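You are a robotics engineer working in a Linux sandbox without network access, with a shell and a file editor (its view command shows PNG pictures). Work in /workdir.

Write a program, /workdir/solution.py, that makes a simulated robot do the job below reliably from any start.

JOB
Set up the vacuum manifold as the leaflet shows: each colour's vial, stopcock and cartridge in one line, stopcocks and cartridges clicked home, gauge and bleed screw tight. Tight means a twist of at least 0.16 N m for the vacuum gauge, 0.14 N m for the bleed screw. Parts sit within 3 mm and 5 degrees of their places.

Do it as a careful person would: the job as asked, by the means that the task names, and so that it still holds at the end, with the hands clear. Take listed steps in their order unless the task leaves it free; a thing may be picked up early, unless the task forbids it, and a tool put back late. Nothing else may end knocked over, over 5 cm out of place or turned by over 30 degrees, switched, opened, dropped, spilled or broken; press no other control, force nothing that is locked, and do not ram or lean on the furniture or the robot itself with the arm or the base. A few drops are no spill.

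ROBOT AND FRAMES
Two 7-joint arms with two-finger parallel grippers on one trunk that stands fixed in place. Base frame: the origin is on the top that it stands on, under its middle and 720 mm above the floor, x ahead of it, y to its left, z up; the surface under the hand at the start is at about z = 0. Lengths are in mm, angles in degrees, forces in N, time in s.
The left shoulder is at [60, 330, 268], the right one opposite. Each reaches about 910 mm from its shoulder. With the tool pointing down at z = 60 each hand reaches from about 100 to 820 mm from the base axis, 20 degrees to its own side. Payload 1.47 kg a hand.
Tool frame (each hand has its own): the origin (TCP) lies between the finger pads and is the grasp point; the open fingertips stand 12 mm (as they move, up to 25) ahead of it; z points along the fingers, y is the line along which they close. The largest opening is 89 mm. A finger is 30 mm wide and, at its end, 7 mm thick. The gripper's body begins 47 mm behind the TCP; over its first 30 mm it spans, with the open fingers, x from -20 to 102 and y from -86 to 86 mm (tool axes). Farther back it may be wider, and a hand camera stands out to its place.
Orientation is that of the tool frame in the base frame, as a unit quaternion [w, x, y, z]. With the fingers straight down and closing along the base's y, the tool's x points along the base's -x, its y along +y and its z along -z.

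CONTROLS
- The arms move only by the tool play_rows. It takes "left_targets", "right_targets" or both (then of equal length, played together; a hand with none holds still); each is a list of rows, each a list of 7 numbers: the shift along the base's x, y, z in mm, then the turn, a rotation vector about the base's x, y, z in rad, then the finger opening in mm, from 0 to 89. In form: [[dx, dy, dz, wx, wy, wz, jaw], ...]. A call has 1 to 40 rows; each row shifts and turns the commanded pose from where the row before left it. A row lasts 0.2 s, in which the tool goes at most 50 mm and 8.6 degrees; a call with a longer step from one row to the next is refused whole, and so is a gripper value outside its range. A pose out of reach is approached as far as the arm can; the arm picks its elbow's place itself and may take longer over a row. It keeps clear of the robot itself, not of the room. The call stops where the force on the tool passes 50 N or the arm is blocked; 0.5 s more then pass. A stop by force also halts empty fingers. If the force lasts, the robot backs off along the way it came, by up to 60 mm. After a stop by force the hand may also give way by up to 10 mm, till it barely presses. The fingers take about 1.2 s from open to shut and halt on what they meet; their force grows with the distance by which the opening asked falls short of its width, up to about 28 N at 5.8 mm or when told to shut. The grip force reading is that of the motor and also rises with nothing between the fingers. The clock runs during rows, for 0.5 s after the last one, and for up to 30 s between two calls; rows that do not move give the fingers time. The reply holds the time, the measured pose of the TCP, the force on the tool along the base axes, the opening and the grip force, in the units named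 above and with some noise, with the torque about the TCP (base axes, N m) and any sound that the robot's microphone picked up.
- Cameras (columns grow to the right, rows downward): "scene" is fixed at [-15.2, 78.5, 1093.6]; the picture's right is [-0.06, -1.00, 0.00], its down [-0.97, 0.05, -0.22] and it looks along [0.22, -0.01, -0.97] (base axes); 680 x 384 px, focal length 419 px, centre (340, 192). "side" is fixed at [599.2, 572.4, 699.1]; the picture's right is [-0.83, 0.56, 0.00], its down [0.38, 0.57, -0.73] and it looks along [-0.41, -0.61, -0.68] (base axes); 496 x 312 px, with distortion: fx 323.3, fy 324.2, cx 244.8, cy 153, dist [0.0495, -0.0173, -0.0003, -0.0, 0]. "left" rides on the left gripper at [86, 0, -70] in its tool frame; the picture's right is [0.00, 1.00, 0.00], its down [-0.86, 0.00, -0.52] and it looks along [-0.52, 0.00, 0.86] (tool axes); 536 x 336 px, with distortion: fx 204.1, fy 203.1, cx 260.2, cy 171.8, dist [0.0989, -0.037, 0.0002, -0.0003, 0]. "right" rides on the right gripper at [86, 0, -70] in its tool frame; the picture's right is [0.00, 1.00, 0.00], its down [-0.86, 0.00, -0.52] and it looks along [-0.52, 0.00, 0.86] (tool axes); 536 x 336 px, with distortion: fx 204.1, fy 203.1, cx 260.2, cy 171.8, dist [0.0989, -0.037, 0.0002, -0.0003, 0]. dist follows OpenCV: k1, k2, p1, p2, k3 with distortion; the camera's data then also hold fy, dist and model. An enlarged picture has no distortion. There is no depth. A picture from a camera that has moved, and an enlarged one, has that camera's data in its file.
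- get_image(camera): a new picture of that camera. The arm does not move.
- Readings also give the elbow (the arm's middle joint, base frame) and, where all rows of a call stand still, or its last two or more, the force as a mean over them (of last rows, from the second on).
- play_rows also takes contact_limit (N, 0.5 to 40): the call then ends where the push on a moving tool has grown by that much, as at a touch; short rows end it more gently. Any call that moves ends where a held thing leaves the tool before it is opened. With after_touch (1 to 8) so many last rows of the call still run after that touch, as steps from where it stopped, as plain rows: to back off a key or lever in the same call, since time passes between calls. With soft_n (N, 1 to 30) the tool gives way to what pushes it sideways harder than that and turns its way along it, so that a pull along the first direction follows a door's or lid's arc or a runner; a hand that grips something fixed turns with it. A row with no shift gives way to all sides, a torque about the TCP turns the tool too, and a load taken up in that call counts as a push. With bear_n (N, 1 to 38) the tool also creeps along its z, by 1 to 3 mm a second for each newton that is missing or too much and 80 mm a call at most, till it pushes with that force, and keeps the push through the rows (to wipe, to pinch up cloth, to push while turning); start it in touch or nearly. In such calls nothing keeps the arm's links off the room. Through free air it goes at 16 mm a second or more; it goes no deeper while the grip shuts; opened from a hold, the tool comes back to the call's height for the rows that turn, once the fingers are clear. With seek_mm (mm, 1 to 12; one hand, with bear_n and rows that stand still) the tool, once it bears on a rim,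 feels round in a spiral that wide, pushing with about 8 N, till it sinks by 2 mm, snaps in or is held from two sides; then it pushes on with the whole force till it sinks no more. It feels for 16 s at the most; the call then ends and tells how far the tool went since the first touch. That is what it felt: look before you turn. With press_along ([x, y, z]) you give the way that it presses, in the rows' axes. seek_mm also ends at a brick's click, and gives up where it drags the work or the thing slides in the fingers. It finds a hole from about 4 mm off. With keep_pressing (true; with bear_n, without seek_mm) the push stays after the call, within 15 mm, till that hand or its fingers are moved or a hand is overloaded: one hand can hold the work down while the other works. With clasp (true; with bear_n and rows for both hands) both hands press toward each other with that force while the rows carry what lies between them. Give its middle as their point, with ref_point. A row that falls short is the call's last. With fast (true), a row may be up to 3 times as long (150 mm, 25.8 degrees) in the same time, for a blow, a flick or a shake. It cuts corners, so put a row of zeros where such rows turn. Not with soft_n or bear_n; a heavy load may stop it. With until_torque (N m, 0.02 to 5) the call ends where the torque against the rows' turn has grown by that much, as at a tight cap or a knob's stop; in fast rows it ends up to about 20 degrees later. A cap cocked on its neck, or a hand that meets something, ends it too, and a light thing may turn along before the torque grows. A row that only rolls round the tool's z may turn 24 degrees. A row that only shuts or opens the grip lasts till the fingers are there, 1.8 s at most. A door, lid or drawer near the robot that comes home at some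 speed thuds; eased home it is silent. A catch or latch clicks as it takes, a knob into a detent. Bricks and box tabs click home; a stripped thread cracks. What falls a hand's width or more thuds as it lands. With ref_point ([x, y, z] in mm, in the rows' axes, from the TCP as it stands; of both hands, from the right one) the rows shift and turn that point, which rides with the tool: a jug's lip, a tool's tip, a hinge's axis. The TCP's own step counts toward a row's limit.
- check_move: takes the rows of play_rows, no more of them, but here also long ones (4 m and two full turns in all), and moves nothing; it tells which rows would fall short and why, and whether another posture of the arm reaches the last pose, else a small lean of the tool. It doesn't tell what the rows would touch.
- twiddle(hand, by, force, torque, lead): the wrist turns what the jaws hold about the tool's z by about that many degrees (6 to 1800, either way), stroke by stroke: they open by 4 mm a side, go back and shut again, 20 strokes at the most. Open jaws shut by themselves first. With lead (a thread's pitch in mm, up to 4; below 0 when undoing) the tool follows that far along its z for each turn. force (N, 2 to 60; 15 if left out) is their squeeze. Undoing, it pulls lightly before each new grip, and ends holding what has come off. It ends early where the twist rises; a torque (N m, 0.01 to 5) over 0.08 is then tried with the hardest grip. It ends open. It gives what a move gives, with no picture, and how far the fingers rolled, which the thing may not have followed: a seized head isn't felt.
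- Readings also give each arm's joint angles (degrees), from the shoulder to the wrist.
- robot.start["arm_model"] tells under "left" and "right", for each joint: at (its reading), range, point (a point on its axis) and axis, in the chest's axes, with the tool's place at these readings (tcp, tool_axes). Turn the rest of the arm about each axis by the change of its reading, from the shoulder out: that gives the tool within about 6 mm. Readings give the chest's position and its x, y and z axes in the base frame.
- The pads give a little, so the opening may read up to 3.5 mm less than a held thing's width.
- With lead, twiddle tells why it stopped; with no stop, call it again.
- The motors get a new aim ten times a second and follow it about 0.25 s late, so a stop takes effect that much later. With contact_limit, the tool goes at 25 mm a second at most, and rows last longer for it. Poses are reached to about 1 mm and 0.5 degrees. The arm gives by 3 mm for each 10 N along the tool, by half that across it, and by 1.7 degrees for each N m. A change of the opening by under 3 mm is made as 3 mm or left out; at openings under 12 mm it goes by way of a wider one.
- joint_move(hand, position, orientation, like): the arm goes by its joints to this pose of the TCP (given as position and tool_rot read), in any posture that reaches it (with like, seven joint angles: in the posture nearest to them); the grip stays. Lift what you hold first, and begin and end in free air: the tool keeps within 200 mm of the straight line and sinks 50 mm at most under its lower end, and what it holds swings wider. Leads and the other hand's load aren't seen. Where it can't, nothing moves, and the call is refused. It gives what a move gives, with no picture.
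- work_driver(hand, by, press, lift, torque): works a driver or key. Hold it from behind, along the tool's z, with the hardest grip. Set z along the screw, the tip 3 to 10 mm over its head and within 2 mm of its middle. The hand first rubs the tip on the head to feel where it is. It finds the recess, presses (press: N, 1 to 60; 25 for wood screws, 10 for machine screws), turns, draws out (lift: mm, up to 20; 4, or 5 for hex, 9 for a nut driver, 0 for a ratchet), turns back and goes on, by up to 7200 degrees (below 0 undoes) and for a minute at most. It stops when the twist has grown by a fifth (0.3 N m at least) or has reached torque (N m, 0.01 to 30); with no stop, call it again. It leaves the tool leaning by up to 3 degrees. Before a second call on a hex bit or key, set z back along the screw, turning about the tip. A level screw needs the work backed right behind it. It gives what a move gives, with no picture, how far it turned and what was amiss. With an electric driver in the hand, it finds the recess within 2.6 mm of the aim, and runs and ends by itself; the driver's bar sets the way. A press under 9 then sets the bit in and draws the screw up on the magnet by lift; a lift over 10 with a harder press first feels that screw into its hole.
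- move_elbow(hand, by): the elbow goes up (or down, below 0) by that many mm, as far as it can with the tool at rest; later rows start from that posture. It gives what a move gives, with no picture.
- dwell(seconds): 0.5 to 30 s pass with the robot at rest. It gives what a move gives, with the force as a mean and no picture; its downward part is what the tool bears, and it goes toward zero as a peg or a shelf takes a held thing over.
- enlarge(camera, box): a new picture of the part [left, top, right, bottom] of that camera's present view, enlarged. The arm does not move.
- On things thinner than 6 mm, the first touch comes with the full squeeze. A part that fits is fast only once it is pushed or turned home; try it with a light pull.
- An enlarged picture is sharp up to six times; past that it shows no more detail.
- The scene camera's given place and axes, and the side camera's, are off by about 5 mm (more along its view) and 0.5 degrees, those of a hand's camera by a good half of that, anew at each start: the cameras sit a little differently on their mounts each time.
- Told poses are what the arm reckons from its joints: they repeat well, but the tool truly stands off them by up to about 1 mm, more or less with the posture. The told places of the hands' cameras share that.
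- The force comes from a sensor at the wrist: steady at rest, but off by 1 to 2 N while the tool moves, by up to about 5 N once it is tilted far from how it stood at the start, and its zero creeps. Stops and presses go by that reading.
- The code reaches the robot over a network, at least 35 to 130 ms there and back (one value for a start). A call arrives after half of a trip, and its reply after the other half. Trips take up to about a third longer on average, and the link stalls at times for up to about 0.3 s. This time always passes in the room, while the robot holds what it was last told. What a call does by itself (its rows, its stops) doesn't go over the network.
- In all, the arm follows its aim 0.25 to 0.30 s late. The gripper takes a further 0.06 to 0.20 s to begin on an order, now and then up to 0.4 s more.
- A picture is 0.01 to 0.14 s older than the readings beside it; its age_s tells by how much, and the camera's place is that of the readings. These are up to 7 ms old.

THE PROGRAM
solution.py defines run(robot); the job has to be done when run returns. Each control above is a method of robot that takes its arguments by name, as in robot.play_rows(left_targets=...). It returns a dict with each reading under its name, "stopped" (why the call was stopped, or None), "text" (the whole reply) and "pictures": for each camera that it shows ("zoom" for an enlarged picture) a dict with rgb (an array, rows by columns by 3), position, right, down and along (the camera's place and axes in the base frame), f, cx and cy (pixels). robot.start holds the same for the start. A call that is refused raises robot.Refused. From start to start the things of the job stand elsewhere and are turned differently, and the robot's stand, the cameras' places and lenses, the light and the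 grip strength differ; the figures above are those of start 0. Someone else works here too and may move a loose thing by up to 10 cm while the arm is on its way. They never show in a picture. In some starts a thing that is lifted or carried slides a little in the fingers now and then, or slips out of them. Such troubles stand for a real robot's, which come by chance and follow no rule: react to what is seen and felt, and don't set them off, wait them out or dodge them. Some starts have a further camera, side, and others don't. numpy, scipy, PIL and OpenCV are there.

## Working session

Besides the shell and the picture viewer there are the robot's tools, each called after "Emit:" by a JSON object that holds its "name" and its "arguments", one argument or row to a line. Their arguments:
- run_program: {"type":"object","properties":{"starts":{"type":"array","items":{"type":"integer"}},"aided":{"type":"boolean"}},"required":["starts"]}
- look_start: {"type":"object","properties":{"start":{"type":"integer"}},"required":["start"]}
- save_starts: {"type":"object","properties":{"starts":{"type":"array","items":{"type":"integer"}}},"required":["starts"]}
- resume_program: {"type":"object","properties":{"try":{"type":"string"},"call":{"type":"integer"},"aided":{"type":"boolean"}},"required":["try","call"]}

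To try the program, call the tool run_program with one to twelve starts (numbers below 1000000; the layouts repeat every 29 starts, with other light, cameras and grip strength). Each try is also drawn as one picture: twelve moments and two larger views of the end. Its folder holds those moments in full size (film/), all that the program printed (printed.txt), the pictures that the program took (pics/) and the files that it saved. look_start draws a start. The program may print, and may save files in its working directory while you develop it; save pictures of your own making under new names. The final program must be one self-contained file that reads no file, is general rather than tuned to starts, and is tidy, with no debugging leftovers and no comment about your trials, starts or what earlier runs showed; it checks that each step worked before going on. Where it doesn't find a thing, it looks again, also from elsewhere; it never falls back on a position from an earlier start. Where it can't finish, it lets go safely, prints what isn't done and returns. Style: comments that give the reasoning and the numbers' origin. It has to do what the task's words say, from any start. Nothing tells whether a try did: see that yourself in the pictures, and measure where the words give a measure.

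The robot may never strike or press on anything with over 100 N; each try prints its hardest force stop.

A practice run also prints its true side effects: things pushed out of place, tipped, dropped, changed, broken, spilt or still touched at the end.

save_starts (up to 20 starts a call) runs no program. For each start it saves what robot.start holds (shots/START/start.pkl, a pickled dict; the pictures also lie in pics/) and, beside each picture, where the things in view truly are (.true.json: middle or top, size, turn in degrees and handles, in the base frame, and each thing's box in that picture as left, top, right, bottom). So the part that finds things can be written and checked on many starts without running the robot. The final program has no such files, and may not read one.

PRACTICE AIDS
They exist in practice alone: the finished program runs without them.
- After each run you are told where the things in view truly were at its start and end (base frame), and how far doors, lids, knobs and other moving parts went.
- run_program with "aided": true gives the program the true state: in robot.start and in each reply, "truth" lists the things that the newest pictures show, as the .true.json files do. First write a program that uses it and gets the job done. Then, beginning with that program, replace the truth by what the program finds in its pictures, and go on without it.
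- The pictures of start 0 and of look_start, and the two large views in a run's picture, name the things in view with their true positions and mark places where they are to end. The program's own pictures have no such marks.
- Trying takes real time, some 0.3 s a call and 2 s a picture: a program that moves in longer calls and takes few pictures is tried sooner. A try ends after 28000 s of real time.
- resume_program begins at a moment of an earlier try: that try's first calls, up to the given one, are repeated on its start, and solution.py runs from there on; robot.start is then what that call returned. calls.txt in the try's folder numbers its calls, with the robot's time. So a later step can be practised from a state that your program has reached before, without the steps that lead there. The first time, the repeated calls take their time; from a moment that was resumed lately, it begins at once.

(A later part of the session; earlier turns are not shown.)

```bash
cd /workdir && cat dev/src/01_base.py dev/src/02_shapes.py
```

```text
"""Set up the vacuum manifold in the leaflet's order: vials, lid, gauge and bleed screw,
stopcocks, cartridges.

Each thing is a small model of boxes and cylinders. The same models are fitted to the edges in
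the hand cameras' pictures and keep the hands clear of the room. A part that stands is taken from
above and set in at once; one that lies is taken across its side and passed to the other hand,
which holds it from its top. Lengths are in mm, angles in degrees, forces in N.
"""
import heapq
import itertools
from types import SimpleNamespace

import cv2
import numpy as np
from scipy.spatial.transform import Rotation

X, Y, Z = np.eye(3)


class Setback(Exception):
    """A step did not work out; the part is looked for and tried anew."""


class NoWay(Setback):
    """An arm can't get to where it should."""


# ---------------------------------------------------------------------------------------------
# Poses, as 4 x 4 matrices
# ---------------------------------------------------------------------------------------------

def norm(v):
    return np.linalg.norm(v, axis=-1)


def unit(v):
    v = np.asarray(v, float)
    return v / np.maximum(norm(v), 1e-9)[..., None]


def turn(axis, degrees):
    return Rotation.from_rotvec(unit(axis) * np.radians(degrees)).as_matrix()


def angle(a, b):
    return np.degrees(np.arccos(np.clip(np.sum(unit(a) * unit(b), -1), -1, 1)))


def frame(origin=(0, 0, 0), axes=np.eye(3)):
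    pose = np.eye(4)
    pose[:3, :3], pose[:3, 3] = axes, origin
    return pose


def inverse(pose):
    return frame(-pose[:3, :3].T @ pose[:3, 3], pose[:3, :3].T)


def place(pose, points):
    return np.asarray(points, float) @ pose[:3, :3].T + pose[:3, 3]


def shifted(pose, step):
    return frame(pose[:3, 3] + step, pose[:3, :3])


def axes_along(z, x=(0.8, 0.6, 0.01)):
    """Axes with this z and with their x as near to the given one as can be."""
    y = unit(np.cross(z, x))
    return np.stack([np.cross(y, unit(z)), y, unit(z)], 1)


def pointing_down(yaw, lean=0):
    """Tool axes. At yaw 0 the camera is on the robot's side; a lean lifts the camera's side."""
    return turn(Z, yaw) @ np.diag([-1.0, 1, -1]) @ turn(Y, lean)


def levelled(pose, height):
    """The pose stood upright at this height, with its heading kept."""
    return frame([*pose[:2, 3], height], axes_along(Z, pose[:3, 0]))


# ---------------------------------------------------------------------------------------------
# Shapes
# ---------------------------------------------------------------------------------------------

COLOURS = ("red", "yellow", "green", "blue")
LOOKS = COLOURS + ("white", "dark", "any")      # how a solid stands out from what is behind it

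# Which stretch of a rim shows as an edge: where it bounds the solid's outline, where it faces
# the camera (a painted band's end), or wherever it is in sight (a face unlike its sides).
OUTLINE, NEAR, WHOLE = range(3)


class Solid:
    """A box, or a cylinder along z, in its thing's frame."""

    def __init__(self, x, y, z, look=None, rims=(OUTLINE, OUTLINE), round_=False, clear=False):
        low, high = np.array([x, y, z], float).T
        self.middle, self.half = (low + high) / 2, (high - low) / 2
        self.look, self.rims, self.round, self.clear = look, rims, round_, clear

    def distance(self, points):
        """Signed distance from the surface, below 0 inside."""
        q = np.abs(points - self.middle)
        if self.round:
            q = np.stack([np.hypot(q[..., 0], q[..., 1]), q[..., 2]], -1) - self.half[1:]
        else:
            q = q - self.half
        return norm(np.maximum(q, 0)) + np.minimum(q.max(-1), 0)

    def crossing(self, points, rays):
        """Where each line enters and leaves; 0.3 mm is shaved off so that own edges miss."""
        p, half = points - self.middle, np.maximum(self.half - 0.3, 1e-3)
        rays = np.where(np.abs(rays) < 1e-6, 1e-6, rays)
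        ends = (-half - p) / rays, (half - p) / rays
        enter, leave = np.minimum(*ends).max(-1), np.maximum(*ends).min(-1)
        if self.round:
            a = (rays[:, :2] ** 2).sum(1)
            b = (p[:, :2] * rays[:, :2]).sum(1) / a
            chord = np.sqrt(np.maximum(b * b - ((p[:, :2] ** 2).sum(1) - half[0] ** 2) / a, 0))
            enter, leave = np.maximum(enter, -b - chord), np.minimum(leave, -b + chord)
        return enter, leave

    def surface(self, spacing):
        counts = np.ceil(2 * self.half / spacing).astype(int) + 1
        grid = np.array(list(itertools.product(*[np.linspace(-1, 1, n) for n in counts])))
        grid = grid[np.abs(grid).max(1) > 0.999]
        if self.round:
            grid[:, :2] = unit(grid[:, :2]) * np.abs(grid[:, :2]).max(1, keepdims=True)
        return self.middle + grid * self.half

    def edges(self):
        """Edge samples: point, tangent, the two faces' normals, the outward way, the rule."""
        def spread(half):
            count = int(np.clip(half / 2, 1, 10))
            return (np.arange(count) + 0.5) / count * 2 * half - half

        def around(count):
            return [turn(Z, 360 * k / count)[:, 0] for k in range(count)]

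        if self.round:
            radius, half = self.half[1:]
            walls = [(r * radius, r) for r in around(int(np.clip(2 * radius, 6, 30)))]
            posts = [(r * radius, turn(Z, -7.5) @ r, turn(Z, 7.5) @ r) for r in around(24)]
        else:
            half, sides = self.half[2], [X, Y, -X, -Y]
            walls = [(n * self.half + t * s, n) for n, t in zip(sides, sides[1:] + sides)
                     for s in spread(abs(t @ self.half))]
            posts = [((a + b) * self.half, a, b) for a, b in zip(sides, sides[1:] + sides)]
        for end, rule in zip((-Z, Z), self.rims):
            for point, normal in walls if rule is not None else ():
                out = {OUTLINE: normal + end, NEAR: end, WHOLE: normal}[rule]
                yield self.middle + point + end * half, np.cross(Z, normal), normal, end, out, rule
        for point, a, b in posts if half > 1.5 else ():
            for s in spread(half):
                yield self.middle + point + s * Z, Z, a, b, a + b, OUTLINE


def cylinder(radius, z, look=None, rims=(OUTLINE, OUTLINE), at=(0, 0), clear=False):
    x, y = ((c - radius, c + radius) for c in at)
    return Solid(x, y, z, look, rims, True, clear)


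class Shape:
    """Solids that move as one."""

    def __init__(self, *solids):
        self.solids = solids
        corners = np.array([s.middle + k * s.half for s in solids for k in (-1, 1)])
        self.middle = (corners.min(0) + corners.max(0)) / 2
        self.radius = norm(corners.max(0) - self.middle)
        rows = [(*e, LOOKS.index(s.look)) for s in solids if s.look for e in s.edges()]
        self.edges = [np.array(column) for column in zip(*rows)]

    def distance(self, points):
        return np.min([s.distance(points) for s in self.solids], 0)

    def surface(self, spacing):
        return np.concatenate([s.surface(spacing) for s in self.solids])

    def hides(self, points, rays, looks):
        """No edge shows behind a solid, nor in front of one of its own colour."""
        hidden = np.zeros(len(points), bool)
        for solid in self.solids:
            if not solid.clear:
                enter, leave = solid.crossing(points, rays)
                alike = solid.look in COLOURS and looks == LOOKS.index(solid.look)
                hidden |= (enter < leave) & ((leave > 0) | alike)
        return hidden


class Thing:
    def __init__(self, name, shape, pose=None):
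        self.name, self.shape, self.pose = name, shape, pose

    @property
    def middle(self):
        return place(self.pose, self.shape.middle)

    def distance(self, points):
        return self.shape.distance(place(inverse(self.pose), points))


# All sizes below were measured in pictures. The tank and the lid share one frame: x runs from the
# gauge's end to the bleed screw's, y toward the handle, and the places lie in one line 6 mm off
# the middle, 42 mm apart.
LINE = {name: np.array([42.0 * k - 105, -6, 0])
        for k, name in enumerate(("gauge",) + COLOURS + ("bleed",))}
RING_HEIGHT = 41
LID_HEIGHT = 86         # the tank is 92 high and the lid's skirt sinks 6 into it
PORT_HEIGHT = 25        # over the lid's underside

TANK = Shape(
    *[Solid((-122, 122), y, (0, 92), clear=True) for y in ((-38, -35), (35, 38))],
    *[Solid(x, (-38, 38), (0, 92), clear=True) for x in ((-122, -119), (119, 122))],
    Solid((-92, 92), (-29, 17), (0, RING_HEIGHT)),
    *[cylinder(16, (RING_HEIGHT,) * 2, c, (None, WHOLE), LINE[c][:2]) for c in COLOURS])
LID = Shape(
    Solid((-118, 118), (-34, 34), (0, 6)),
    Solid((-125, 125), (-41, 41), (6, 14), "white", (None, OUTLINE)),
    Solid((-19, 19), (26, 36), (14, 38)),
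    cylinder(8.8, (16, PORT_HEIGHT), "yellow", at=LINE["gauge"][:2]),
    cylinder(7.4, (16, PORT_HEIGHT), "dark", at=LINE["bleed"][:2]),
    *[cylinder(7.2, (15, PORT_HEIGHT - 1), c, at=LINE[c][:2]) for c in COLOURS])
FITTINGS_HOLDER = Shape(
    Solid((-95, 95), (-85, 85), (0, 16), "dark"),
    *[cylinder(r, (16, 16), "dark", (None, WHOLE), (x, y)) for x, y, r in
      [(-40, -62, 5.4), (40, -62, 3.8)] + [(x, y, 2.6) for x in (-69, -23, 23, 69) for y in (0, 55)]])
VIAL_HOLDER = Shape(Solid((-95, 95), (-20, 20), (0, 25), "dark"))
# A leaflet's frame lies in its face, with x along the foot and y up the slope.
LEAFLET = Shape(Solid((-210, 210), (0, 298), (0, 0), "white", (None, WHOLE)),
                Solid((-215, 215), (0, 303), (-130, 0), clear=True))
LEAFLET_SLOPE = 63


class Part(Thing):
    """A part that is set in. Its frame starts at its lower tip, with z up its axis.

    length: from tip to top.
    spot:   how far up the axis the patch lies by which it is noticed in a picture.
    rests:  the ways it can rest: its axes, and the tip's height (below 0 where it is in a hole).
    grips:  the stretches of the axis that are fit to be held, each with its width.
    head:   how far the fingers reach over its top when they set it in.
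    seat:   the tip's height over the bench when it is home.
    mouth:  how far above that the tip meets its hole.
    slips:  how far it then slips in under a light push, before any catch or thread holds it.
    spins:  the turns about its axis, in the tank's frame, that the leaflet allows.
    """

    def __init__(self, kind, colour=None):
        self.kind, self.colour = kind, colour
        self.line = LINE.get(colour or kind, np.zeros(3))
        self.stem = np.zeros(3)         # a point on the line along which it is held
        self.spins = range(0, 360, 15)
        self.leads = []                 # where else it may be, if it isn't at its pose
        upright, upside_down = np.eye(3), turn(X, 180)
        if kind == "vial":
            shape = Shape(cylinder(7.8, (0, 20), clear=True),
                          cylinder(7.9, (20, 43), "any", (None, None), clear=True),
                          cylinder(8.3, (43.2, 69.2), colour, (NEAR, NEAR)),
                          cylinder(7.9, (72, 74), "any", (None, WHOLE), clear=True))
            self.length, self.spot, self.head = 74, 59, 17
            self.rests = [(upright, 5), (turn(X, 90), 8)]
            self.grips = [(5, 74, 16)]
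            self.seat, self.mouth, self.slips = 8, 33, 33
        elif kind == "stopcock":
            shape = Shape(cylinder(2, (0.4, 7), colour, (OUTLINE, None)),
                          cylinder(6.5, (7, 28), colour),
                          Solid((6.5, 9), (-2.5, 2.5), (11, 17)),
                          Solid((9.5, 11.7), (-1.8, 1.8), (8.6, 24.2), "white"))
            self.length, self.spot, self.head = 28, 16.5, 8
            # It rolls until the lever meets the bench, 20 degrees below the level.
            self.rests = [(turn(X, 90) @ turn(Z, roll), 6.5) for roll in (-20, 200)] + [(upright, -7)]
            self.grips = [(7, 28, 18)]
            self.seat, self.mouth, self.slips = 104, 7, 6
            self.spins = [-90]          # the lever, along x, faces away from the lid's handle
        elif kind == "cartridge":
            shape = Shape(cylinder(1.8, (0.4, 7), "white", (OUTLINE, None)),
                          cylinder(5, (7, 12)),
                          cylinder(7.75, (12, 35), "white", (None, None)),
                          cylinder(8.1, (35.2, 66.5), colour, (NEAR, NEAR)),
                          cylinder(7.75, (67, 70.5)),
                          cylinder(10.5, (70.5, 73), "white"))
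            self.length, self.spot, self.head = 73, 51, 15
            self.rests = [(turn(X, 87.3), 7.2), (upside_down, 73), (upright, -8)]
            self.grips = [(13, 70, 16), (70.5, 73, 21)]
            self.seat, self.mouth, self.slips = 125, 7, 6
        elif kind == "gauge":
            shape = Shape(cylinder(4.5, (0, 9), "yellow", (OUTLINE, None)),
                          cylinder(8.7, (8.4, 17), "yellow", (OUTLINE, None)),
                          cylinder(19.9, (17.5, 36), "dark"),
                          cylinder(18.3, (36, 36.4), "white", (None, WHOLE)))
            self.length, self.spot, self.head = 37, 32, 13
            self.rests = [(upright, 0), (turn(X, 90), 20), (upside_down, 37), (upright, -8)]
            self.grips = [(9, 16, 18), (19, 36, 40)]
            self.seat, self.mouth, self.slips = 103.5, 7.5, 3.2
        elif kind == "bleed":
            shape = Shape(cylinder(3.2, (0.4, 10), "any", (OUTLINE, None)),
                          cylinder(7.7, (9.4, 17), "any", (WHOLE, None)),
                          cylinder(11.8, (16.6, 29.5), "any", (WHOLE, WHOLE)))
            self.length, self.spot, self.head = 30, 26, 11
            self.rests = [(upright, 0), (turn(X, 90), 12), (turn(X, 63), 3), (upside_down, 30), (upright, -8)]
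            self.grips = [(10, 16.5, 16), (17, 30, 24)]
            self.seat, self.mouth, self.slips = 103.5, 7.5, 3.2
        else:       # the lid, which is held by its handle
            shape, self.stem = LID, 31 * Y
            self.length, self.spot, self.head = 38, 21, 17
            self.rests = [(upright, 0)]
            self.grips = [(15, 38, 10)]
            self.seat, self.mouth, self.slips = LID_HEIGHT, 6, 6
            self.spins = [0]
        self.skin = shape.surface(5 if kind == "lid" else 2)
        titles = {"gauge": "vacuum gauge", "bleed": "bleed screw", "lid": "manifold lid"}
        super().__init__(titles.get(kind, f"{colour} {kind}"), shape)
```

```bash
cd /workdir && cat dev/src/03_vision.py dev/src/09_dev.py
```

```text
# ---------------------------------------------------------------------------------------------
# Pictures, and fitting shapes to them
# ---------------------------------------------------------------------------------------------

def feature(rgb, look):
    """How much each pixel has this look, scaled so that a sure edge steps by about 1 or more."""
    r, g, b = rgb[..., 0], rgb[..., 1], rgb[..., 2]
    if look == "white":
        return np.log(np.minimum(np.minimum(r, g), b) + 12) / 0.12
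    if look == "dark":
        return np.log(g + 12) / -0.12
    if look == "any":
        # Bare steel may match the bench in brightness, yet differ from it in tint.
        return (np.log(g + 12) + 1j * np.log((b + 12) / (r + 12))) / 0.05
    excess = {"red": lambda: (r - np.maximum(g, b) - 0.6 * np.abs(g - b)) / (r + 15) / 0.45,
              "yellow": lambda: (np.minimum(r, g) - b) / (np.maximum(r, g) + 15) / 0.5,
              "green": lambda: (g - np.maximum(r, b)) / (g + 15) / 0.35,
              "blue": lambda: (b - np.maximum(r, g)) / (b + 15) / 0.45}[look]()
    return 3 * np.clip(excess, 0, 1)


class View:
    """An enlarged picture, which has no distortion, or several from one spot joined into one."""

    def __init__(self, pictures, camera):
        first = pictures[0]
        self.camera, self.f = camera, first["f"]
        self.hands = camera.arm.bodies() + camera.arm.other.bodies()     # as they stood just then
        self.told = frame(first["position"], Rotation.from_matrix(
            np.array([first["right"], first["down"], first["along"]]).T).as_matrix())
        # Each picture's corners, in pixels of the first one and from the optical axis.
        spans = [(np.array([(0, 0), p["rgb"].shape[1::-1]]) - (p["cx"], p["cy"])) * self.f / p["f"]
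                 for p in pictures]
        self.centre = -np.min(spans, (0, 1))
        self.size = tuple(np.round(np.max(spans, (0, 1)) + self.centre).astype(int))
        self.rgb = np.full((*self.size[::-1], 3), np.median(first["rgb"], (0, 1)), np.float32)
        for picture, span in zip(pictures, spans):
            scale = self.f / picture["f"]
            warp = np.c_[np.eye(2) * scale, span[0] + self.centre + (scale - 1) / 2]
            cv2.warpAffine(picture["rgb"].astype(np.float32), warp, self.size, self.rgb,
                           borderMode=cv2.BORDER_TRANSPARENT)
        self.rgb = cv2.GaussianBlur(self.rgb, (0, 0), 0.7) * camera.balance(self.rgb)

    @property
    def pose(self):
        return self.told @ self.camera.correction

    @property
    def eye(self):
        return self.pose[:3, 3]

    def pixel(self, points):
        p = place(inverse(self.pose), points)
        return self.f * p[..., :2] / np.maximum(p[..., 2:], 1) + self.centre - 0.5

    def shows(self, points):
        uv = self.pixel(points)
        return ((uv > 2) & (uv < np.array(self.size) - 3)).all(-1)

    def ray(self, pixel):
        return self.pose[:3, :3] @ unit([*(np.asarray(pixel) + 0.5 - self.centre), self.f])

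    def at_height(self, ray, height):
        return self.eye + ray * (height - self.eye[2]) / min(ray[2], -1e-3)

    def sample(self, uv):
        uv = uv.astype(np.float32)      # OpenCV takes under 32768 rows at a time
        return np.concatenate([cv2.remap(self.rgb, uv[k:k + 30000], None, cv2.INTER_LINEAR,
                                         borderMode=cv2.BORDER_REPLICATE)
                               for k in range(0, len(uv), 30000)])

    def patches(self, colour):
        """Rays to the patches of a colour that have the size of a part, a port or a ring."""
        mask = (feature(self.rgb, colour) > 1.4).astype(np.uint8)
        _, _, stats, centres = cv2.connectedComponentsWithStats(mask)
        rays = []
        for area, centre in zip(stats[1:, 4], centres[1:]):
            ray = self.ray(centre)
            depth = (self.at_height(ray, 20) - self.eye) @ self.pose[:3, 2]
            if ray[2] < -0.3 and 50 < area * (depth / self.f) ** 2 < 2500:
                rays.append(ray)
        return rays

    def outlines(self, solid, look, area, cell, yaws=(0,), count=6, sides=None):
        """Level poses at which the solid's upper rim matches edges best, by a matched filter."""
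        height = solid.middle[2] + solid.half[2]
        x, y = (np.arange(low, high, cell) for low, high in area)
        ground = np.stack([*np.meshgrid(x, y, indexing="ij"), np.full((len(x), len(y)), height)], -1)
        level = feature(cv2.GaussianBlur(self.sample(self.pixel(ground)), (0, 0), 0.8), look)
        # Slopes as complex numbers; squared, they lose their sign, for rims of no known contrast.
        power = 2 if look == "any" else 1
        slopes = [2 * (np.gradient(c, axis=0) + 1j * np.gradient(c, axis=1))
                  for c in (level.real, level.imag)]
        field = sum(s ** power for s in slopes)
        field = field / (np.abs(field) + 0.5) * self.shows(ground)
        flat = Solid(*[(-h, h) for h in solid.half], rims=(None, WHOLE), round_=solid.round)
        rim = [(e[0], e[2]) for e in flat.edges() if e[5] == WHOLE and (sides is None or sides(e[2]))]
        reach = int(norm(solid.half[:2]) / cell) + 2
        best, heading = np.zeros((2, len(x), len(y)))
        for yaw in yaws:
            kernel = np.zeros((2 * reach + 1,) * 2, complex)
            for point, normal in rim:
                i, j = np.round((turn(Z, yaw) @ point)[:2] / cell).astype(int) + reach
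                kernel[i, j] += complex(*(turn(Z, yaw) @ -normal)[:2]) ** power / len(rim)
            match = sum(cv2.filter2D(np.float32(part(field)), -1, np.float32(part(kernel)),
                                     borderType=cv2.BORDER_CONSTANT) for part in (np.real, np.imag))
            heading[match > best] = yaw
            best = np.maximum(best, match)
        poses = []
        for _ in range(count):
            i, j = np.unravel_index(best.argmax(), best.shape)
            if best[i, j] < 0.2:
                break
            poses.append(frame([x[i], y[j], 0], turn(Z, heading[i, j])))
            best[max(i - reach // 2, 0):i + reach // 2, max(j - reach // 2, 0):j + reach // 2] = 0
        return poses


def find_edges(view, shape, poses, reach, screens=()):
    """Look for the shape's edges within reach of where each pose puts them.

    Gives, for each edge sample in sight: the pose's number, the point, the way across the edge,
    how far that way the picture's edge lies (mm), how sure it is (0 to 1), and the search's step.
    Last come the pose numbers of the samples that the screens hide or the picture misses.
    """
    points, tangents, face_a, face_b, outward, rules, looks = shape.edges
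    axes, origins = poses[:, :3, :3], poses[:, :3, 3]
    eyes = np.einsum("hji,hj->hi", axes, view.eye - origins)
    a, b = (eyes @ n.T > (points * n).sum(1) for n in (face_a, face_b))
    h, i = np.nonzero(np.choose(rules, [a ^ b, a, a | b]))
    rays = unit(eyes[h] - points[i])
    world = np.einsum("nij,nj->ni", axes[h], points[i]) + origins[h]
    colours = np.where(rules[i] == NEAR, -1, looks[i])      # a band's end shows against any background
    bare, seen = ~shape.hides(points[i], rays, colours), view.shows(world)
    for screen in (*screens, *view.hands):
        aside = norm(np.cross(screen.middle - origins[0], unit(view.eye - origins[0])))
        if screen.shape is not shape and aside < screen.shape.radius + 2 * shape.radius:
            local = inverse(screen.pose)
            seen &= ~screen.shape.hides(place(local, world), unit(view.eye - world) @ local[:3, :3].T, colours)
    missed, seen = h[bare & ~seen], bare & seen
    h, i, rays, world = h[seen], i[seen], rays[seen], world[seen]
    if not len(h):
        return h, world, world, *np.zeros((3, 0)), missed
    across = unit(np.cross(tangents[i], rays))
    across *= np.sign((across * outward[i]).sum(1))[:, None]
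    across = np.einsum("nij,nj->ni", axes[h], across)
    uv = view.pixel(world)
    per_mm = view.pixel(world + across) - uv
    step = np.maximum(reach / 4, 1.1 / np.maximum(norm(per_mm), 0.1))
    rgb = view.sample(uv[:, None] + np.arange(-5, 6)[:, None] * (per_mm * step[:, None])[:, None])
    drop = np.zeros((len(h), 9))
    for k in np.unique(looks[i]):
        level = feature(rgb[looks[i] == k], LOOKS[k])
        change = level[:, :-2] - level[:, 2:]
        drop[looks[i] == k] = np.abs(change) if LOOKS[k] == "any" else np.maximum(change, 0)
    # Take the nearest clear peak, so that a strong edge close by doesn't draw a faint one away.
    offsets = np.arange(-4, 5)
    padded = np.pad(drop, ((0, 0), (1, 1)))
    peaks = (drop >= padded[:, :-2]) & (drop >= padded[:, 2:])
    pick = (peaks * np.tanh(drop / 1.5) * (1 - 0.03 * offsets ** 2)).argmax(1)
    left, peak, right = (padded[np.arange(len(h)), pick + k] for k in range(3))
    fine = 0.5 * (right - left) / np.maximum(2 * peak - left - right, 1e-6)
    return h, world, across, (offsets[pick] + fine) * step, np.minimum(peak, 1), step, missed


FREE = (30, 30, 30, 40, 40, 40)             # how far a fit may stray: mm along, degrees round x, y, z
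LEVEL = (30, 30, 0.05, 0.05, 0.05, 40)      # for what rests on the table


def fit(views, shape, poses, stray=FREE, axes=np.eye(3), screens=(), reaches=(5, 5, 3, 2, 1.2)):
    """Move all these poses till the shape's edges lie on the pictures'; gives (score, pose).

    The score is the share of the edges that are met. stray is meant along and round axes.
    """
    poses = np.array(poses, float).reshape(-1, 4, 4)
    both = np.kron(np.eye(2), axes)
    prior = both @ np.diag(np.r_[stray[:3], np.radians(stray[3:])] ** -2.0) @ both.T
    strayed = np.zeros((len(poses), 6))
    for stage, reach in enumerate((*reaches, 1.2)):
        count = len(poses)
        middles = poses[:, :3, :3] @ shape.middle + poses[:, :3, 3]
        h, points, across, offset, sure, step, missed = map(
            np.concatenate, zip(*[find_edges(v, shape, poses, reach, screens) for v in views]))
        met = sure ** 2 / (1 + (offset / np.maximum(step, 0.65)) ** 4)
        # A pose that leaves few edges in sight is marked down, or it would win too easily.
        score = np.bincount(h, met, count) / (
            np.bincount(h, minlength=count) + 0.25 * np.bincount(missed, minlength=count) + 3 * len(views))
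        if stage == len(reaches):
            return score.max(), poses[score.argmax()]
        # Neighbouring samples err alike, so each counts as good to a few steps only.
        weight = sure ** 2 / (1 + (offset / (2 * step)) ** 2) ** 2 / (2 * step) ** 2
        slope = np.c_[across, np.cross(points - middles[h], across)]
        sums = np.zeros((count, 6, 7))
        np.add.at(sums, h, (weight[:, None] * slope)[:, :, None] * np.c_[slope, offset][:, None])
        move = np.linalg.solve(sums[:, :, :6] + prior, sums[:, :, 6:] - prior @ strayed[..., None])[..., 0]
        strayed += move
        poses[:, :3, :3] = Rotation.from_rotvec(move[:, 3:]).as_matrix() @ poses[:, :3, :3]
        poses[:, :3, 3] = middles + move[:, :3] - poses[:, :3, :3] @ shape.middle
        if stage >= 1:      # carry only the better half on
            keep = np.argsort(-score)[:max(4, count // 2)]
            poses, strayed = poses[keep], strayed[keep]

# DEV<
import pickle, time, traceback
LOGFILE = None
def note(*a):
    global LOGFILE
    if LOGFILE is None: LOGFILE = open('log.txt', 'w')
    def f(x):
        if isinstance(x, np.ndarray):
            if x.shape == (4, 4): return '[%s z%s x%s]' % (np.round(x[:3, 3], 1).tolist(), np.round(x[:3, 2], 3).tolist(), np.round(x[:3, 0], 2).tolist())
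            return np.round(x, 2).tolist()
        return round(float(x), 2) if isinstance(x, (float, np.floating)) else x
    print(*[f(x) for x in a], file=LOGFILE, flush=True)
def trace(arm, control, arguments, reply):
    extra = [l for l in reply['text'].split('\n') if not l.startswith(('left_', 'right_', 'chest', 'time', 'truth', 'left joints', 'right joints'))]
    if control == 'check_move':
        if 'short' in reply['text']: note('   .', arm.name, control, extra)
        return
    opts = {k: v for k, v in arguments.items() if not k.endswith('targets') and k not in ('hand', 'position', 'orientation', 'like', 'press_along')}
    if 'like' in arguments: opts['dq'] = round(float(np.abs(arm.read('joint angles') - arguments['like']).max()), 1)
    note('   .', '%.1f' % reply.get('time', 0), '#%d' % NCALL[0], arm.name[0], control[:5], opts or '', arm.read('position'), 'F', arm.read('ft_force'), 'gap', arm.gap, [e[:260] for e in extra] or '')
TRUTH = {}
NPIC = [0]
NCALL = [0]
def keep_truth(reply):
    reply['pictures']['zoom']['index'] = NPIC[0]
    NPIC[0] += 1
    TRUTH.clear(); TRUTH.update({t['name'].replace('collection ', ''): t for t in reply.get('truth') or []})
def error(thing, pose):
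    t = TRUTH.get('manifold tank' if thing.name == 'tank' else thing.name)
    if t is None or pose is None: return 'pic #%d' % NCALL[0]
    return 'pic #%d err %s tilt %.0f/%s yaw %s' % (NCALL[0], np.round(place(pose, thing.shape.middle) - t['centre'], 1).tolist(), angle(pose[:3, 2], Z), t['tilt'], t['yaw'])
JOB = []
SNAPS = [0, None, 0]
def dev_pack(x):
    job = JOB[0]
    if isinstance(x, View): return ('@view', x.camera.arm.name, x.indices, x.world)
    if isinstance(x, Arm): return ('@arm', x.name)
    if isinstance(x, Thing) and x in job.room.things: return ('@thing', job.room.things.index(x))
    if isinstance(x, (list, tuple, set)): return [dev_pack(y) for y in x]
    if isinstance(x, SimpleNamespace): return ('@ns', {k: dev_pack(v) for k, v in vars(x).items()})
    return None if callable(x) else x
def dev_arms():
    job = JOB[0]
    return dict(readings={k: v for k, v in job.arms[0].readings.items() if k.startswith(('left_', 'right_', 'time'))},
                arms=[(dev_pack(a.load), None if a.grip is None else a.grip.copy(), a.opening, a.camera.correction, a.camera.gains) for a in job.arms])
def dev_world():
    job = JOB[0]
    return dict(dev_arms(), poses=[t.pose for t in job.room.things], leads=[list(getattr(t, 'leads', [])) for t in job.room.things],
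                home=dev_pack(job.scout.home), failures=dev_pack(job.planner.failures), truth=dict(TRUTH), call=NCALL[0])
def dev_wrap(cls, name, quiet=False):
    f = getattr(cls, name)
    def g(self, *a, **k):
        if not JOB or (SNAPS[2] and quiet): return f(self, *a, **k)
        if SNAPS[1] is None: SNAPS[1] = open('snaps.pkl', 'wb')
        n = SNAPS[0]; SNAPS[0] += 1
        pickle.dump(dict(cls=cls.__name__, name=name, self=dev_pack(self) if isinstance(self, Arm) else None, args=dev_pack(a), kw={q: dev_pack(v) for q, v in k.items()}, world=dev_world()), SNAPS[1]); SNAPS[1].flush()
        t = time.process_time(); SNAPS[2] += quiet
        if not quiet: note('@%d' % n, name)
        try: return f(self, *a, **k)
        finally:
            SNAPS[2] -= quiet
            if quiet or time.process_time() - t > 3: note('@%d' % n, name, 'took %.1f' % (time.process_time() - t))
    setattr(cls, name, g)
class DevStop(Exception): pass
class DevRobot:
    def __init__(s, r): s.r = r; s.start = r.start; s.Refused = r.Refused
    def __getattr__(s, k):
        def f(**a):
            NCALL[0] += 1
            return getattr(s.r, k)(**a)
        return f
def dev_install():
    for name in ('locate', 'track', 'fit_grip', 'find_line', 'find_leads', 'calibrate'): dev_wrap(Scout, name)
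    for name in ('picking', 'seating', 'meeting', 'staging'): dev_wrap(Planner, name, True)
    init, recover, travel = View.__init__, Job.recover, Arm.travel
    def new_init(self, pictures, camera):
        init(self, pictures, camera); self.indices = [p['index'] for p in pictures]; self.world = dev_arms()
    View.__init__ = new_init
    count = [0]
    def new_recover(self):
        count[0] += 1
        if count[0] > DEV_SETBACKS: raise DevStop()
        recover(self)
    Job.recover = new_recover
    def new_travel(self, goal):
        try: travel(self, goal)
        except NoWay as e:
            n = SNAPS[0]; SNAPS[0] += 1
            if SNAPS[1] is None: SNAPS[1] = open('snaps.pkl', 'wb')
            pickle.dump(dict(cls='Arm', name='travel', self=dev_pack(self), args=[goal], kw={}, world=dev_world()), SNAPS[1]); SNAPS[1].flush()
            note('@%d' % n, 'NOWAY', e); raise
    Arm.travel = new_travel
DEV_SETBACKS = 7
def run(robot):
    dev_install()
    JOB.append(Job(DevRobot(robot)))
    try: JOB[0].work()
    except DevStop: print('dev stop')
    except Exception:
        note(traceback.format_exc()); print(traceback.format_exc()[-700:])
    note('CPU', time.process_time())
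# DEV>
```

```bash
cd /workdir && cat dev/src/04_robot.py
```

```text
# ---------------------------------------------------------------------------------------------
# The robot: hands, arms and cameras
# ---------------------------------------------------------------------------------------------

CAMERA_PLACE = np.array([86.3, 0, -70.3])       # in the tool's frame
HAND_SHAPES = {}


def finger_reach(opening):
    """How far the fingertips stand ahead of the TCP; each finger swings on a 55 mm link."""
    return np.sqrt(55 ** 2 - (max(opening - 18, 0) / 2) ** 2) - 29.5


def hand_shape(opening):
    """The hand at this opening in the tool's frame, and points on its surface."""
    opening = round(opening)
    if opening not in HAND_SHAPES:
        pad, tip, knuckle = opening / 2, finger_reach(opening), 56 + 0.34 * opening
        fingers = [Solid((-width, width), sorted((side * inner, side * outer)), (tip - far, tip - near))
                   for side in (-1, 1) for width, inner, outer, near, far in (
                       (15, pad, pad + 7, 0, 16), (16, pad, pad + 13, 16, 34),
                       (16, pad, pad + 18, 34, 70), (8, pad + 18, pad + 31, 42, 58),
                       (8, pad + 18, knuckle, 58, 95))]
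        body = [Solid((-23, 23), (-53, 53), (-80, -47)), Solid((-33, 33), (-54, 54), (-150, -80)),
                Solid((-53, -33), (-20, 20), (-140, -78)),                  # the cable's socket
                Solid((70, 112), (-24, 24), (-104, -50), clear=True),       # the camera
                Solid((33, 70), (-10, 10), (-135, -95), clear=True)]        # and its bracket
        points = np.concatenate([s.surface(7.6) for s in fingers] + [s.surface(16) for s in body])
        HAND_SHAPES[opening] = Shape(*fingers, *body), points
    return HAND_SHAPES[opening]


class Room:
    """What is known to stand on the bench."""

    def __init__(self):
        # The trunk is a foot, a plate and a mast that leans back by 16 degrees.
        self.things = [
            Thing("trunk", Shape(cylinder(46, (0, 90)), Solid((-115, 73), (-33, 33), (84, 110))), frame()),
            Thing("mast", Shape(Solid((-18, 18), (-28, 28), (0, 950))), frame((0, 0, 105), turn(Y, -16)))]

    def distance(self, points, skip=(), within=40):
        """Each point's distance from the nearest thing, cut off at within."""
        nearest = np.full(points.shape[:-1], float(within))
        for thing in self.things:
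            if thing.pose is not None and thing not in skip:
                near = norm(points - thing.middle) < thing.shape.radius + within
                if near.any():
                    nearest[near] = np.minimum(nearest[near], thing.distance(points[near]))
        return nearest


class Camera:
    def __init__(self, arm, lens):
        self.arm, self.lens = arm, lens
        self.size = np.array(lens["rgb"].shape[1::-1])
        self.correction = np.eye(4)     # from its told place to its true one
        self.gains = None

    def balance(self, rgb):
        """Gains that take the colour cast out; the first view is mostly of the blue-grey bench."""
        if self.gains is None:
            bench = np.median(rgb, (0, 1))
            self.gains = np.float32(bench.mean() / bench * (0.94, 1, 1.04))
        return self.gains

    def enlarge(self, middle, zoom):
        size = self.size / zoom
        corner = np.clip(middle - size / 2, 0, self.size - size)
        box = [int(v) for v in (*corner, *(corner + size))]
        reply = self.arm.robot.enlarge(camera=self.arm.name, box=box)
        keep_truth(reply)  # DEV
        return reply["pictures"]["zoom"]

    def panorama(self):
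        """All that lies above the fingers in the picture, at about 1 mm a pixel from 500 mm."""
        return View([self.enlarge(self.size * (u, v), 2.5)
                     for v in (0.2, 0.53) for u in (0.2, 0.5, 0.8)], self)

    def look(self, point, span):
        """A view that is span mm high where the point is."""
        lens, tool = self.lens, self.arm.pose
        mount = frame(CAMERA_PLACE, turn(Y, -31.2) @ turn(Z, 90))
        p = place(inverse(tool @ mount), point)
        flat = p[:2] / max(p[2], 1)
        spread = min(flat @ flat, 2)
        k1, k2 = lens["dist"][:2] if "dist" in lens else (0, 0)
        middle = lens["f"] * flat * (1 + k1 * spread + k2 * spread ** 2) + (lens["cx"], lens["cy"])
        zoom = np.clip(self.size[1] * p[2] / (lens["f"] * span), 1.05, 6)
        return View([self.enlarge(middle, zoom)], self)


def spin(radians, axis):
    return Rotation.from_rotvec(np.multiply.outer(radians, axis)).as_matrix()


class Arm:
    # The links as arm_model gives them, each in the frame of the joint before it, mm.
    UPPER, FORE, HAND = np.array([[52.5, 0, 293], [-77.5, 0, 342.5], [-76, 0, 246.8]])
    FLIP = np.diag([-1.0, -1, 1])
    # Balls that cover the arm: four from the shoulder to the elbow, four down the forearm, the
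    # wrist, and two behind the hand.
    RADII = np.array([72, 62, 62, 72, 55, 50, 48, 48, 56, 46, 44])
    HIGH = 100          # joint moves keep the hand this high, over anything small and unnoticed

    def __init__(self, robot, name, room, readings):
        self.robot, self.name, self.room, self.readings = robot, name, room, readings
        model = robot.start["arm_model"][name]
        self.shoulder = np.array(robot.start["chest position"]) + model["point"][0]
        self.side = np.sign(self.shoulder[1])
        self.limits = np.radians(model["range"])
        # Folded farther than this, the shoulder, the elbow or the wrist would meet the arm itself.
        self.limits[1, 0], self.limits[3, 1], self.limits[5, 1] = np.radians([-88, 174, 142])
        # The left arm counts its four rolling joints the other way round.
        self.signs = np.array([-self.side, 1] * 3 + [-self.side])
        self.base = Thing("base", Shape(cylinder(65, (0, 16)), cylinder(62, (16, 330)),
                                        Solid((-95, 0), (-30, 30), (0, 75))),
                          frame(self.shoulder * (1, 1, 0)))
        room.things.append(self.base)
        self.camera = Camera(self, robot.start["pictures"][name])
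        self.opening = min(self.gap, 89)
        self.other = None
        self.load = self.grip = None        # the part in the hand, and its pose in the tool's frame

    # -- readings

    def read(self, key):
        return np.array(self.readings[f"{self.name}_{key}"], float)

    @property
    def pose(self):
        return frame(self.read("position"), Rotation.from_quat(np.roll(self.read("tool_rot"), -1)).as_matrix())

    @property
    def joints(self):
        return np.radians(self.read("joint angles")) * self.signs

    @property
    def gap(self):
        return float(self.read("finger_gap"))

    def call(self, control, **arguments):
        try:
            reply = getattr(self.robot, control)(**arguments)
        except self.robot.Refused as refusal:
            raise NoWay(f"{control} was refused: {refusal}") from None
        self.readings.update(reply)
        trace(self, control, arguments, reply)  # DEV
        return reply

    # -- kinematics

    def forward(self, q):
        """The tool's pose and the balls' middles, for one posture or many."""
        upper = spin(q[..., 0], Z) @ spin(q[..., 1], Y) @ spin(q[..., 2], Z)
        fore = upper @ spin(q[..., 3], Y)
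        hand = fore @ spin(q[..., 4], Z) @ spin(q[..., 5], Y)
        elbow = self.shoulder + upper @ self.UPPER
        wrist = elbow + fore @ self.FORE
        tool = np.tile(np.eye(4), q.shape[:-1] + (1, 1))
        tool[..., :3, :3], tool[..., :3, 3] = hand @ spin(q[..., 6], Z) @ self.FLIP, wrist + hand @ self.HAND
        balls = ([self.shoulder + upper[..., 2] * k for k in (0, 100, 200)] + [elbow]
                 + [wrist - fore[..., 2] * k for k in (300, 225, 150, 75, 0)]
                 + [tool[..., :3, 3] - hand[..., 2] * k for k in (250, 185)])
        return tool, np.stack(balls, -2)

    def solutions(self, tool):
        """All postures for a pose: with the last joint given, the other six follow in closed form."""
        q7 = np.radians(np.arange(-168, 169, 2.0))
        hand = tool[:3, :3] @ self.FLIP @ spin(-q7, Z)
        span, pivot = tool[:3, 3] - hand @ self.HAND - self.shoulder, hand[:, :, 1]
        a, b = norm(self.UPPER), norm(self.FORE)
        found = []
        with np.errstate(invalid="ignore", divide="ignore"):
            # The elbow's angle follows from the wrist's distance. The forearm then has to lie
            # square to the sixth joint's axis, which leaves two ways.
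            q4 = (np.arccos(np.clip((norm(span) ** 2 - a * a - b * b) / (2 * a * b), -1, 1))
                  + np.arctan2(*self.UPPER[::2]) - np.arctan2(*self.FORE[::2]))
            inner = spin(-q4, Y) @ self.UPPER + self.FORE
            flat = span - (span * pivot).sum(1)[:, None] * pivot
            cosine = np.where(norm(span) < a + b - 8, inner[:, 2] / norm(flat), np.nan)[:, None]
            for way, over in itertools.product((1, -1), repeat=2):
                z = cosine * unit(flat) + way * np.sqrt(1 - cosine ** 2) * np.cross(pivot, unit(flat))
                x = (span - inner[:, 2:] * z) / inner[:, :1]
                fore = np.stack([x, np.cross(z, x), z], -1)
                u, w = fore @ spin(-q4, Y), fore.transpose(0, 2, 1) @ hand
                found.append(np.stack([
                    np.arctan2(over * u[:, 1, 2], over * u[:, 0, 2]), over * np.arccos(u[:, 2, 2]),
                    np.arctan2(over * u[:, 2, 1], -over * u[:, 2, 0]), q4,
                    np.arctan2(-w[:, 0, 1], w[:, 1, 1]), np.arctan2(-w[:, 2, 0], w[:, 2, 2]), q7], 1))
        q = np.concatenate(found)
        return q[(self.slack(q) > np.radians(5)).all(1)]

    def slack(self, q):
        return np.minimum(q - self.limits[:, 0], self.limits[:, 1] - q)

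    def link_clearance(self, q, beside=None):
        """For each posture, how far the links stay from the room, from the arm's own upper part
        and from the other arm, if that one's posture is given."""
        tool, balls = self.forward(q)
        room = self.room.distance(balls, (self.base, self.load), 100) - self.RADII
        column = self.base.distance(balls[:, 6:]) - self.RADII[6:]
        ends = tool[:, None, :3, 3] + [(0, 0, -95), CAMERA_PLACE] @ tool[:, :3, :3].transpose(0, 2, 1)
        lower, radii = np.concatenate([balls[:, 7:], ends], 1), np.r_[self.RADII[7:], 55, 35]
        own = norm(lower[:, :, None] - balls[:, None, :3]) - radii[:, None] - self.RADII[:3]
        gaps = [room.min(1), column.min(1), own.min((1, 2)), (balls[..., 2] - self.RADII).min(1) - 20]
        if beside is not None:
            others = self.other.forward(beside)[1]
            gaps.append((norm(balls[:, :, None] - others) - self.RADII[:, None] - self.RADII).min((1, 2)) - 15)
        return np.min(gaps, 0)

    def posture(self, tool, like=None, beside=None):
        """The best clear posture for a pose, or None. Like another, or else the least contorted."""
        q = self.solutions(tool)
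        if len(q):
            if like is None:
                cost = self.strain(q) + 0.15 * np.abs(q - self.joints).max(1)
            else:
                cost = norm(q - like)
            q = q[np.argsort(cost)][:150]
            q = q[self.link_clearance(q, beside) > 0]
        return q[0] if len(q) else None

    def strain(self, q):
        """Low with the elbow up, the forearm unrolled and every joint well within its range."""
        tight = np.maximum(0.45 - self.slack(q), 0)
        return 0.6 * q[..., 2] ** 2 + 0.3 * q[..., 4] ** 2 + 4 * (tight ** 2).sum(-1)

    def postures(self, tools, beside=None):
        """Postures along a short way through these poses, each near the one before; or None."""
        chain = [self.posture(tools[0], None, beside)]
        for tool in tools[1:]:
            if chain[-1] is not None:
                q = self.posture(tool, chain[-1], beside)
                chain.append(q if q is not None and np.abs(q - chain[-1]).max() < 0.9 else None)
        return None if chain[-1] is None else chain

    def outline(self):
        """Points on the hand and on what it holds, in the tool's frame."""
        points = hand_shape(self.gap)[1]
        return np.r_[points, place(self.grip, self.load.shape.surface(12))] if self.load else points

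    def bodies(self):
        """The hand and what it holds, where they are now."""
        hand = Thing("hand", hand_shape(self.gap)[0], self.pose)
        return [hand, Thing("load", self.load.shape, hand.pose @ self.grip)] if self.load else [hand]

    def clearance_from(self, points):
        """How far these points stay from this arm as it stands, with its hand and load."""
        gaps = [(norm(points[:, None] - self.forward(self.joints)[1]) - self.RADII).min()]
        if norm(points - self.read("position")).min() < 220:
            gaps += [body.distance(points).min() for body in self.bodies()]
        return min(gaps)

    # -- moves by the joints

    def sweep(self, q, outline, with_other=True):
        """For each posture in turn: the clearance of the whole arm, and the hand's lowest point."""
        links = self.link_clearance(q, self.other.joints if with_other else None) + 15
        for tool, gap in zip(self.forward(q)[0], links):
            points = place(tool, outline)
            gap = min(gap, self.room.distance(points, (self.load, self.other.load), 25).min())
            if with_other:
                gap = min(gap, self.other.clearance_from(points[::3]) - 10)
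            yield gap, points[:, 2].min()

    def route(self, goal, with_other=True):
        """Postures that lead to the goal on straight lines in joint space, or None."""
        start, outline = self.joints, self.outline()
        gaps, lows = zip(*self.sweep(np.array([start, goal]), outline, with_other))
        if gaps[1] < 3:
            return None

        def clear(a, b):
            count = int(norm(np.diff(self.forward(np.linspace(a, b, 6))[0][:, :3, 3], axis=0)).sum() / 18
                        + np.abs(b - a).max() / 0.15) + 3
            q = np.linspace(a, b, count)
            q = q[np.argsort(np.abs(np.arange(count) - count / 2) % 4, kind="stable")]
            # An end that lies close to something lowers the demands, but only in its own vicinity.
            away = np.stack([norm(q - start), norm(q - goal)], 1)
            need_gap = np.minimum((np.array(gaps) - 1 + 20 * away).min(1), 14)
            need_low = np.minimum((np.array(lows) - 3 + 60 * away).min(1), self.HIGH)
            return all(gap >= g and low >= h for (gap, low), g, h in
                       zip(self.sweep(q, outline, with_other), need_gap, need_low))

        if clear(start, goal):
            return [goal]

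        def vias(q):
            """The posture itself, the same raised and drawn toward the middle, and chance ones."""
            tool = self.forward(q)[0]
            outward = (tool[:3, 3] - self.shoulder) * (1, 1, 0)
            found = [q]
            for rise, draw in itertools.product((60, 140, 260), (0, 0.6)):
                step = rise * Z + draw * (unit(outward) * 380 - outward)
                found.append(self.posture(shifted(tool, step), q))
            found += list(q + np.random.default_rng(0).normal(0, 0.35, (14, 7)))
            return [v for v in found if v is not None and self.slack(v).min() > 0.05]

        firsts = [v for k, v in enumerate(vias(start)) if k == 0 or clear(start, v)]
        lasts = [v for k, v in enumerate(vias(goal)) if k == 0 or clear(v, goal)]
        pairs = sorted(itertools.product(firsts, lasts),
                       key=lambda p: norm(np.diff([start, *p, goal], axis=0)).sum())
        for first, last in pairs[1:60]:
            if clear(first, last):
                return [q for q, was in ((first, start), (last, goal)) if q is not was] + [goal]
        return None

    def travel(self, goal):
        """Go to a posture. The other arm makes way where it is in the way and holds nothing."""
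        route = self.route(goal)
        if route is None and not self.other.load:
            self.other.park()
            route = self.route(goal)
        if route is None:
            raise NoWay(f"the {self.name} arm has no clear way")
        for q in route:
            self.swing(q)

    def swing(self, goal):
        """One joint move; in halves where it would stray more than joint_move allows."""
        start = self.joints
        way = self.forward(np.linspace(start, goal, 9))[0]
        tips = way[:, :3, 3]
        if (norm(tips - np.linspace(tips[0], tips[-1], 9)).max() > 150
                or tips[:, 2].min() < tips[[0, -1], 2].min() - 35):
            self.swing((start + goal) / 2)
            self.swing(goal)
        elif np.abs(goal - start).max() > 0.005:
            try:
                reply = self.call("joint_move", hand=self.name, position=tips[-1].tolist(),
                                  orientation=np.roll(Rotation.from_matrix(way[-1, :3, :3]).as_quat(), 1).tolist(),
                                  like=(np.degrees(goal) * self.signs).tolist())
            except NoWay:
                # Joint moves keep farther from the other arm than rows do: go the same way by rows.
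                if not self.reaches(*way[1:]):
                    raise
                return self.glide(*way[1:], step=45)
            if reply["stopped"] or norm(self.pose[:3, 3] - tips[-1]) > 10:
                raise Setback(f"the {self.name} arm was stopped on its way: {reply['stopped']}")

    def park(self):
        """Swing out to the arm's own side, high over the bench and out of all views."""
        spot = self.shoulder * (1, 1, 0) + (170, self.side * 380, 400)
        options = [self.posture(frame(spot, pointing_down(yaw))) for yaw in range(0, 360, 45)]
        options = [q for q in options if q is not None]
        if options and norm(self.pose[:3, 3] - spot) > 20:
            for q in self.route(min(options, key=lambda q: np.abs(q - self.joints).max() + self.strain(q))) or ():
                self.swing(q)

    # -- moves along lines

    def rows(self, *goals, step=25, swivel=7):
        """Rows that lead through these poses, none longer than step or turning more than swivel."""
        rows = []
        for start, goal in zip((self.pose,) + goals, goals):
            shift = goal[:3, 3] - start[:3, 3]
            twist = Rotation.from_matrix(goal[:3, :3] @ start[:3, :3].T).as_rotvec()
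            count = int(max(norm(shift) / step, np.degrees(norm(twist)) / swivel)) + 1
            rows += [[*(shift / count).tolist(), *(twist / count).tolist(), float(self.opening)]] * count
        return rows

    def play(self, rows, **options):
        return self.call("play_rows", **{f"{self.name}_targets": rows}, **options)

    def reaches(self, *goals):
        """Whether the controller can take the tool through these poses on straight lines."""
        rows = self.rows(*goals, step=200, swivel=60)
        return "short" not in self.call("check_move", **{f"{self.name}_targets": rows})["text"]

    def glide(self, *goals, step=25):
        rows = self.rows(*goals, step=step)
        for k in range(0, len(rows), 40):
            reply = self.play(rows[k:k + 40])
            if reply["stopped"]:
                raise Setback(f"the {self.name} hand was stopped: {reply['stopped']}")

    def approach(self, plan):
        """Come down a plan's way as far as its last pose but one, with the other arm well clear."""
        points = np.r_[self.forward(plan.posture)[1], place(plan.way[0], self.outline()[::5])]
        if not self.other.load and self.other.clearance_from(points) < 120:
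            self.other.park()
        self.travel(plan.posture)
        if not self.reaches(*plan.way[1::-1]):
            raise NoWay(f"the {self.name} arm can't reach all the way")
        self.glide(plan.way[1])

    def withdraw(self):
        """Leave a tight place, upward or back along the tool, whichever leaves more room."""
        outline, way = self.outline(), [self.pose]

        def gap(tool):
            return self.room.distance(place(tool, outline)).min()

        while len(way) < 14 and (gap(way[-1]) < 14 or place(way[-1], outline)[:, 2].min() < 50):
            steps = [shifted(way[-1], 14 * unit(Z - k * way[0][:3, 2])) for k in (0, 1, 1000)]
            gaps = [min(gap(step), 8) - 0.3 * k for k, step in enumerate(steps)]
            way.append(steps[np.argmax(gaps)])
        if way[1:]:
            self.glide(*way[1:])

    def feel(self, goal, limit=4):
        """Go gently till something is touched; gives how far from the goal the tool stopped.

        A stop takes 0.25 s to act, so the last 10 mm, where a touch is likely, are taken slowly.
        """
        step = goal[:3, 3] - self.pose[:3, 3]
        last = unit(step) * min(norm(step), 10)
        rows = self.rows(shifted(goal, -last), step=max(4, norm(step) / 30))
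        self.play(rows + [[*(last / 6).tolist(), 0, 0, 0, float(self.opening)]] * 6, contact_limit=limit)
        return norm(goal[:3, 3] - self.pose[:3, 3])

    def nudge(self, step):
        self.play([[*np.asarray(step, float).tolist(), 0, 0, 0, float(self.opening)]])

    def press(self, force, seconds, **options):
        """Push straight down with this force; gives the reply's text."""
        rows = [[0, 0, 0, 0, 0, 0, float(self.opening)]] * int(seconds / 0.2)
        return self.play(rows, bear_n=force, press_along=[0, 0, -1], **options)["text"]

    def ease(self, unloaded):
        """Take a push off again, or the hand would spring forward on letting go."""
        for _ in range(3):
            force = self.read("ft_force") - unloaded
            if force[2] < 2.5:
                break
            self.nudge((force - Z) * (0.1, 0.1, 0.25))      # a little under the arm's give, in mm per N

    def set_fingers(self, opening):
        self.opening = min(opening, 89)
        self.play([[0, 0, 0, 0, 0, 0, float(self.opening)]])
```

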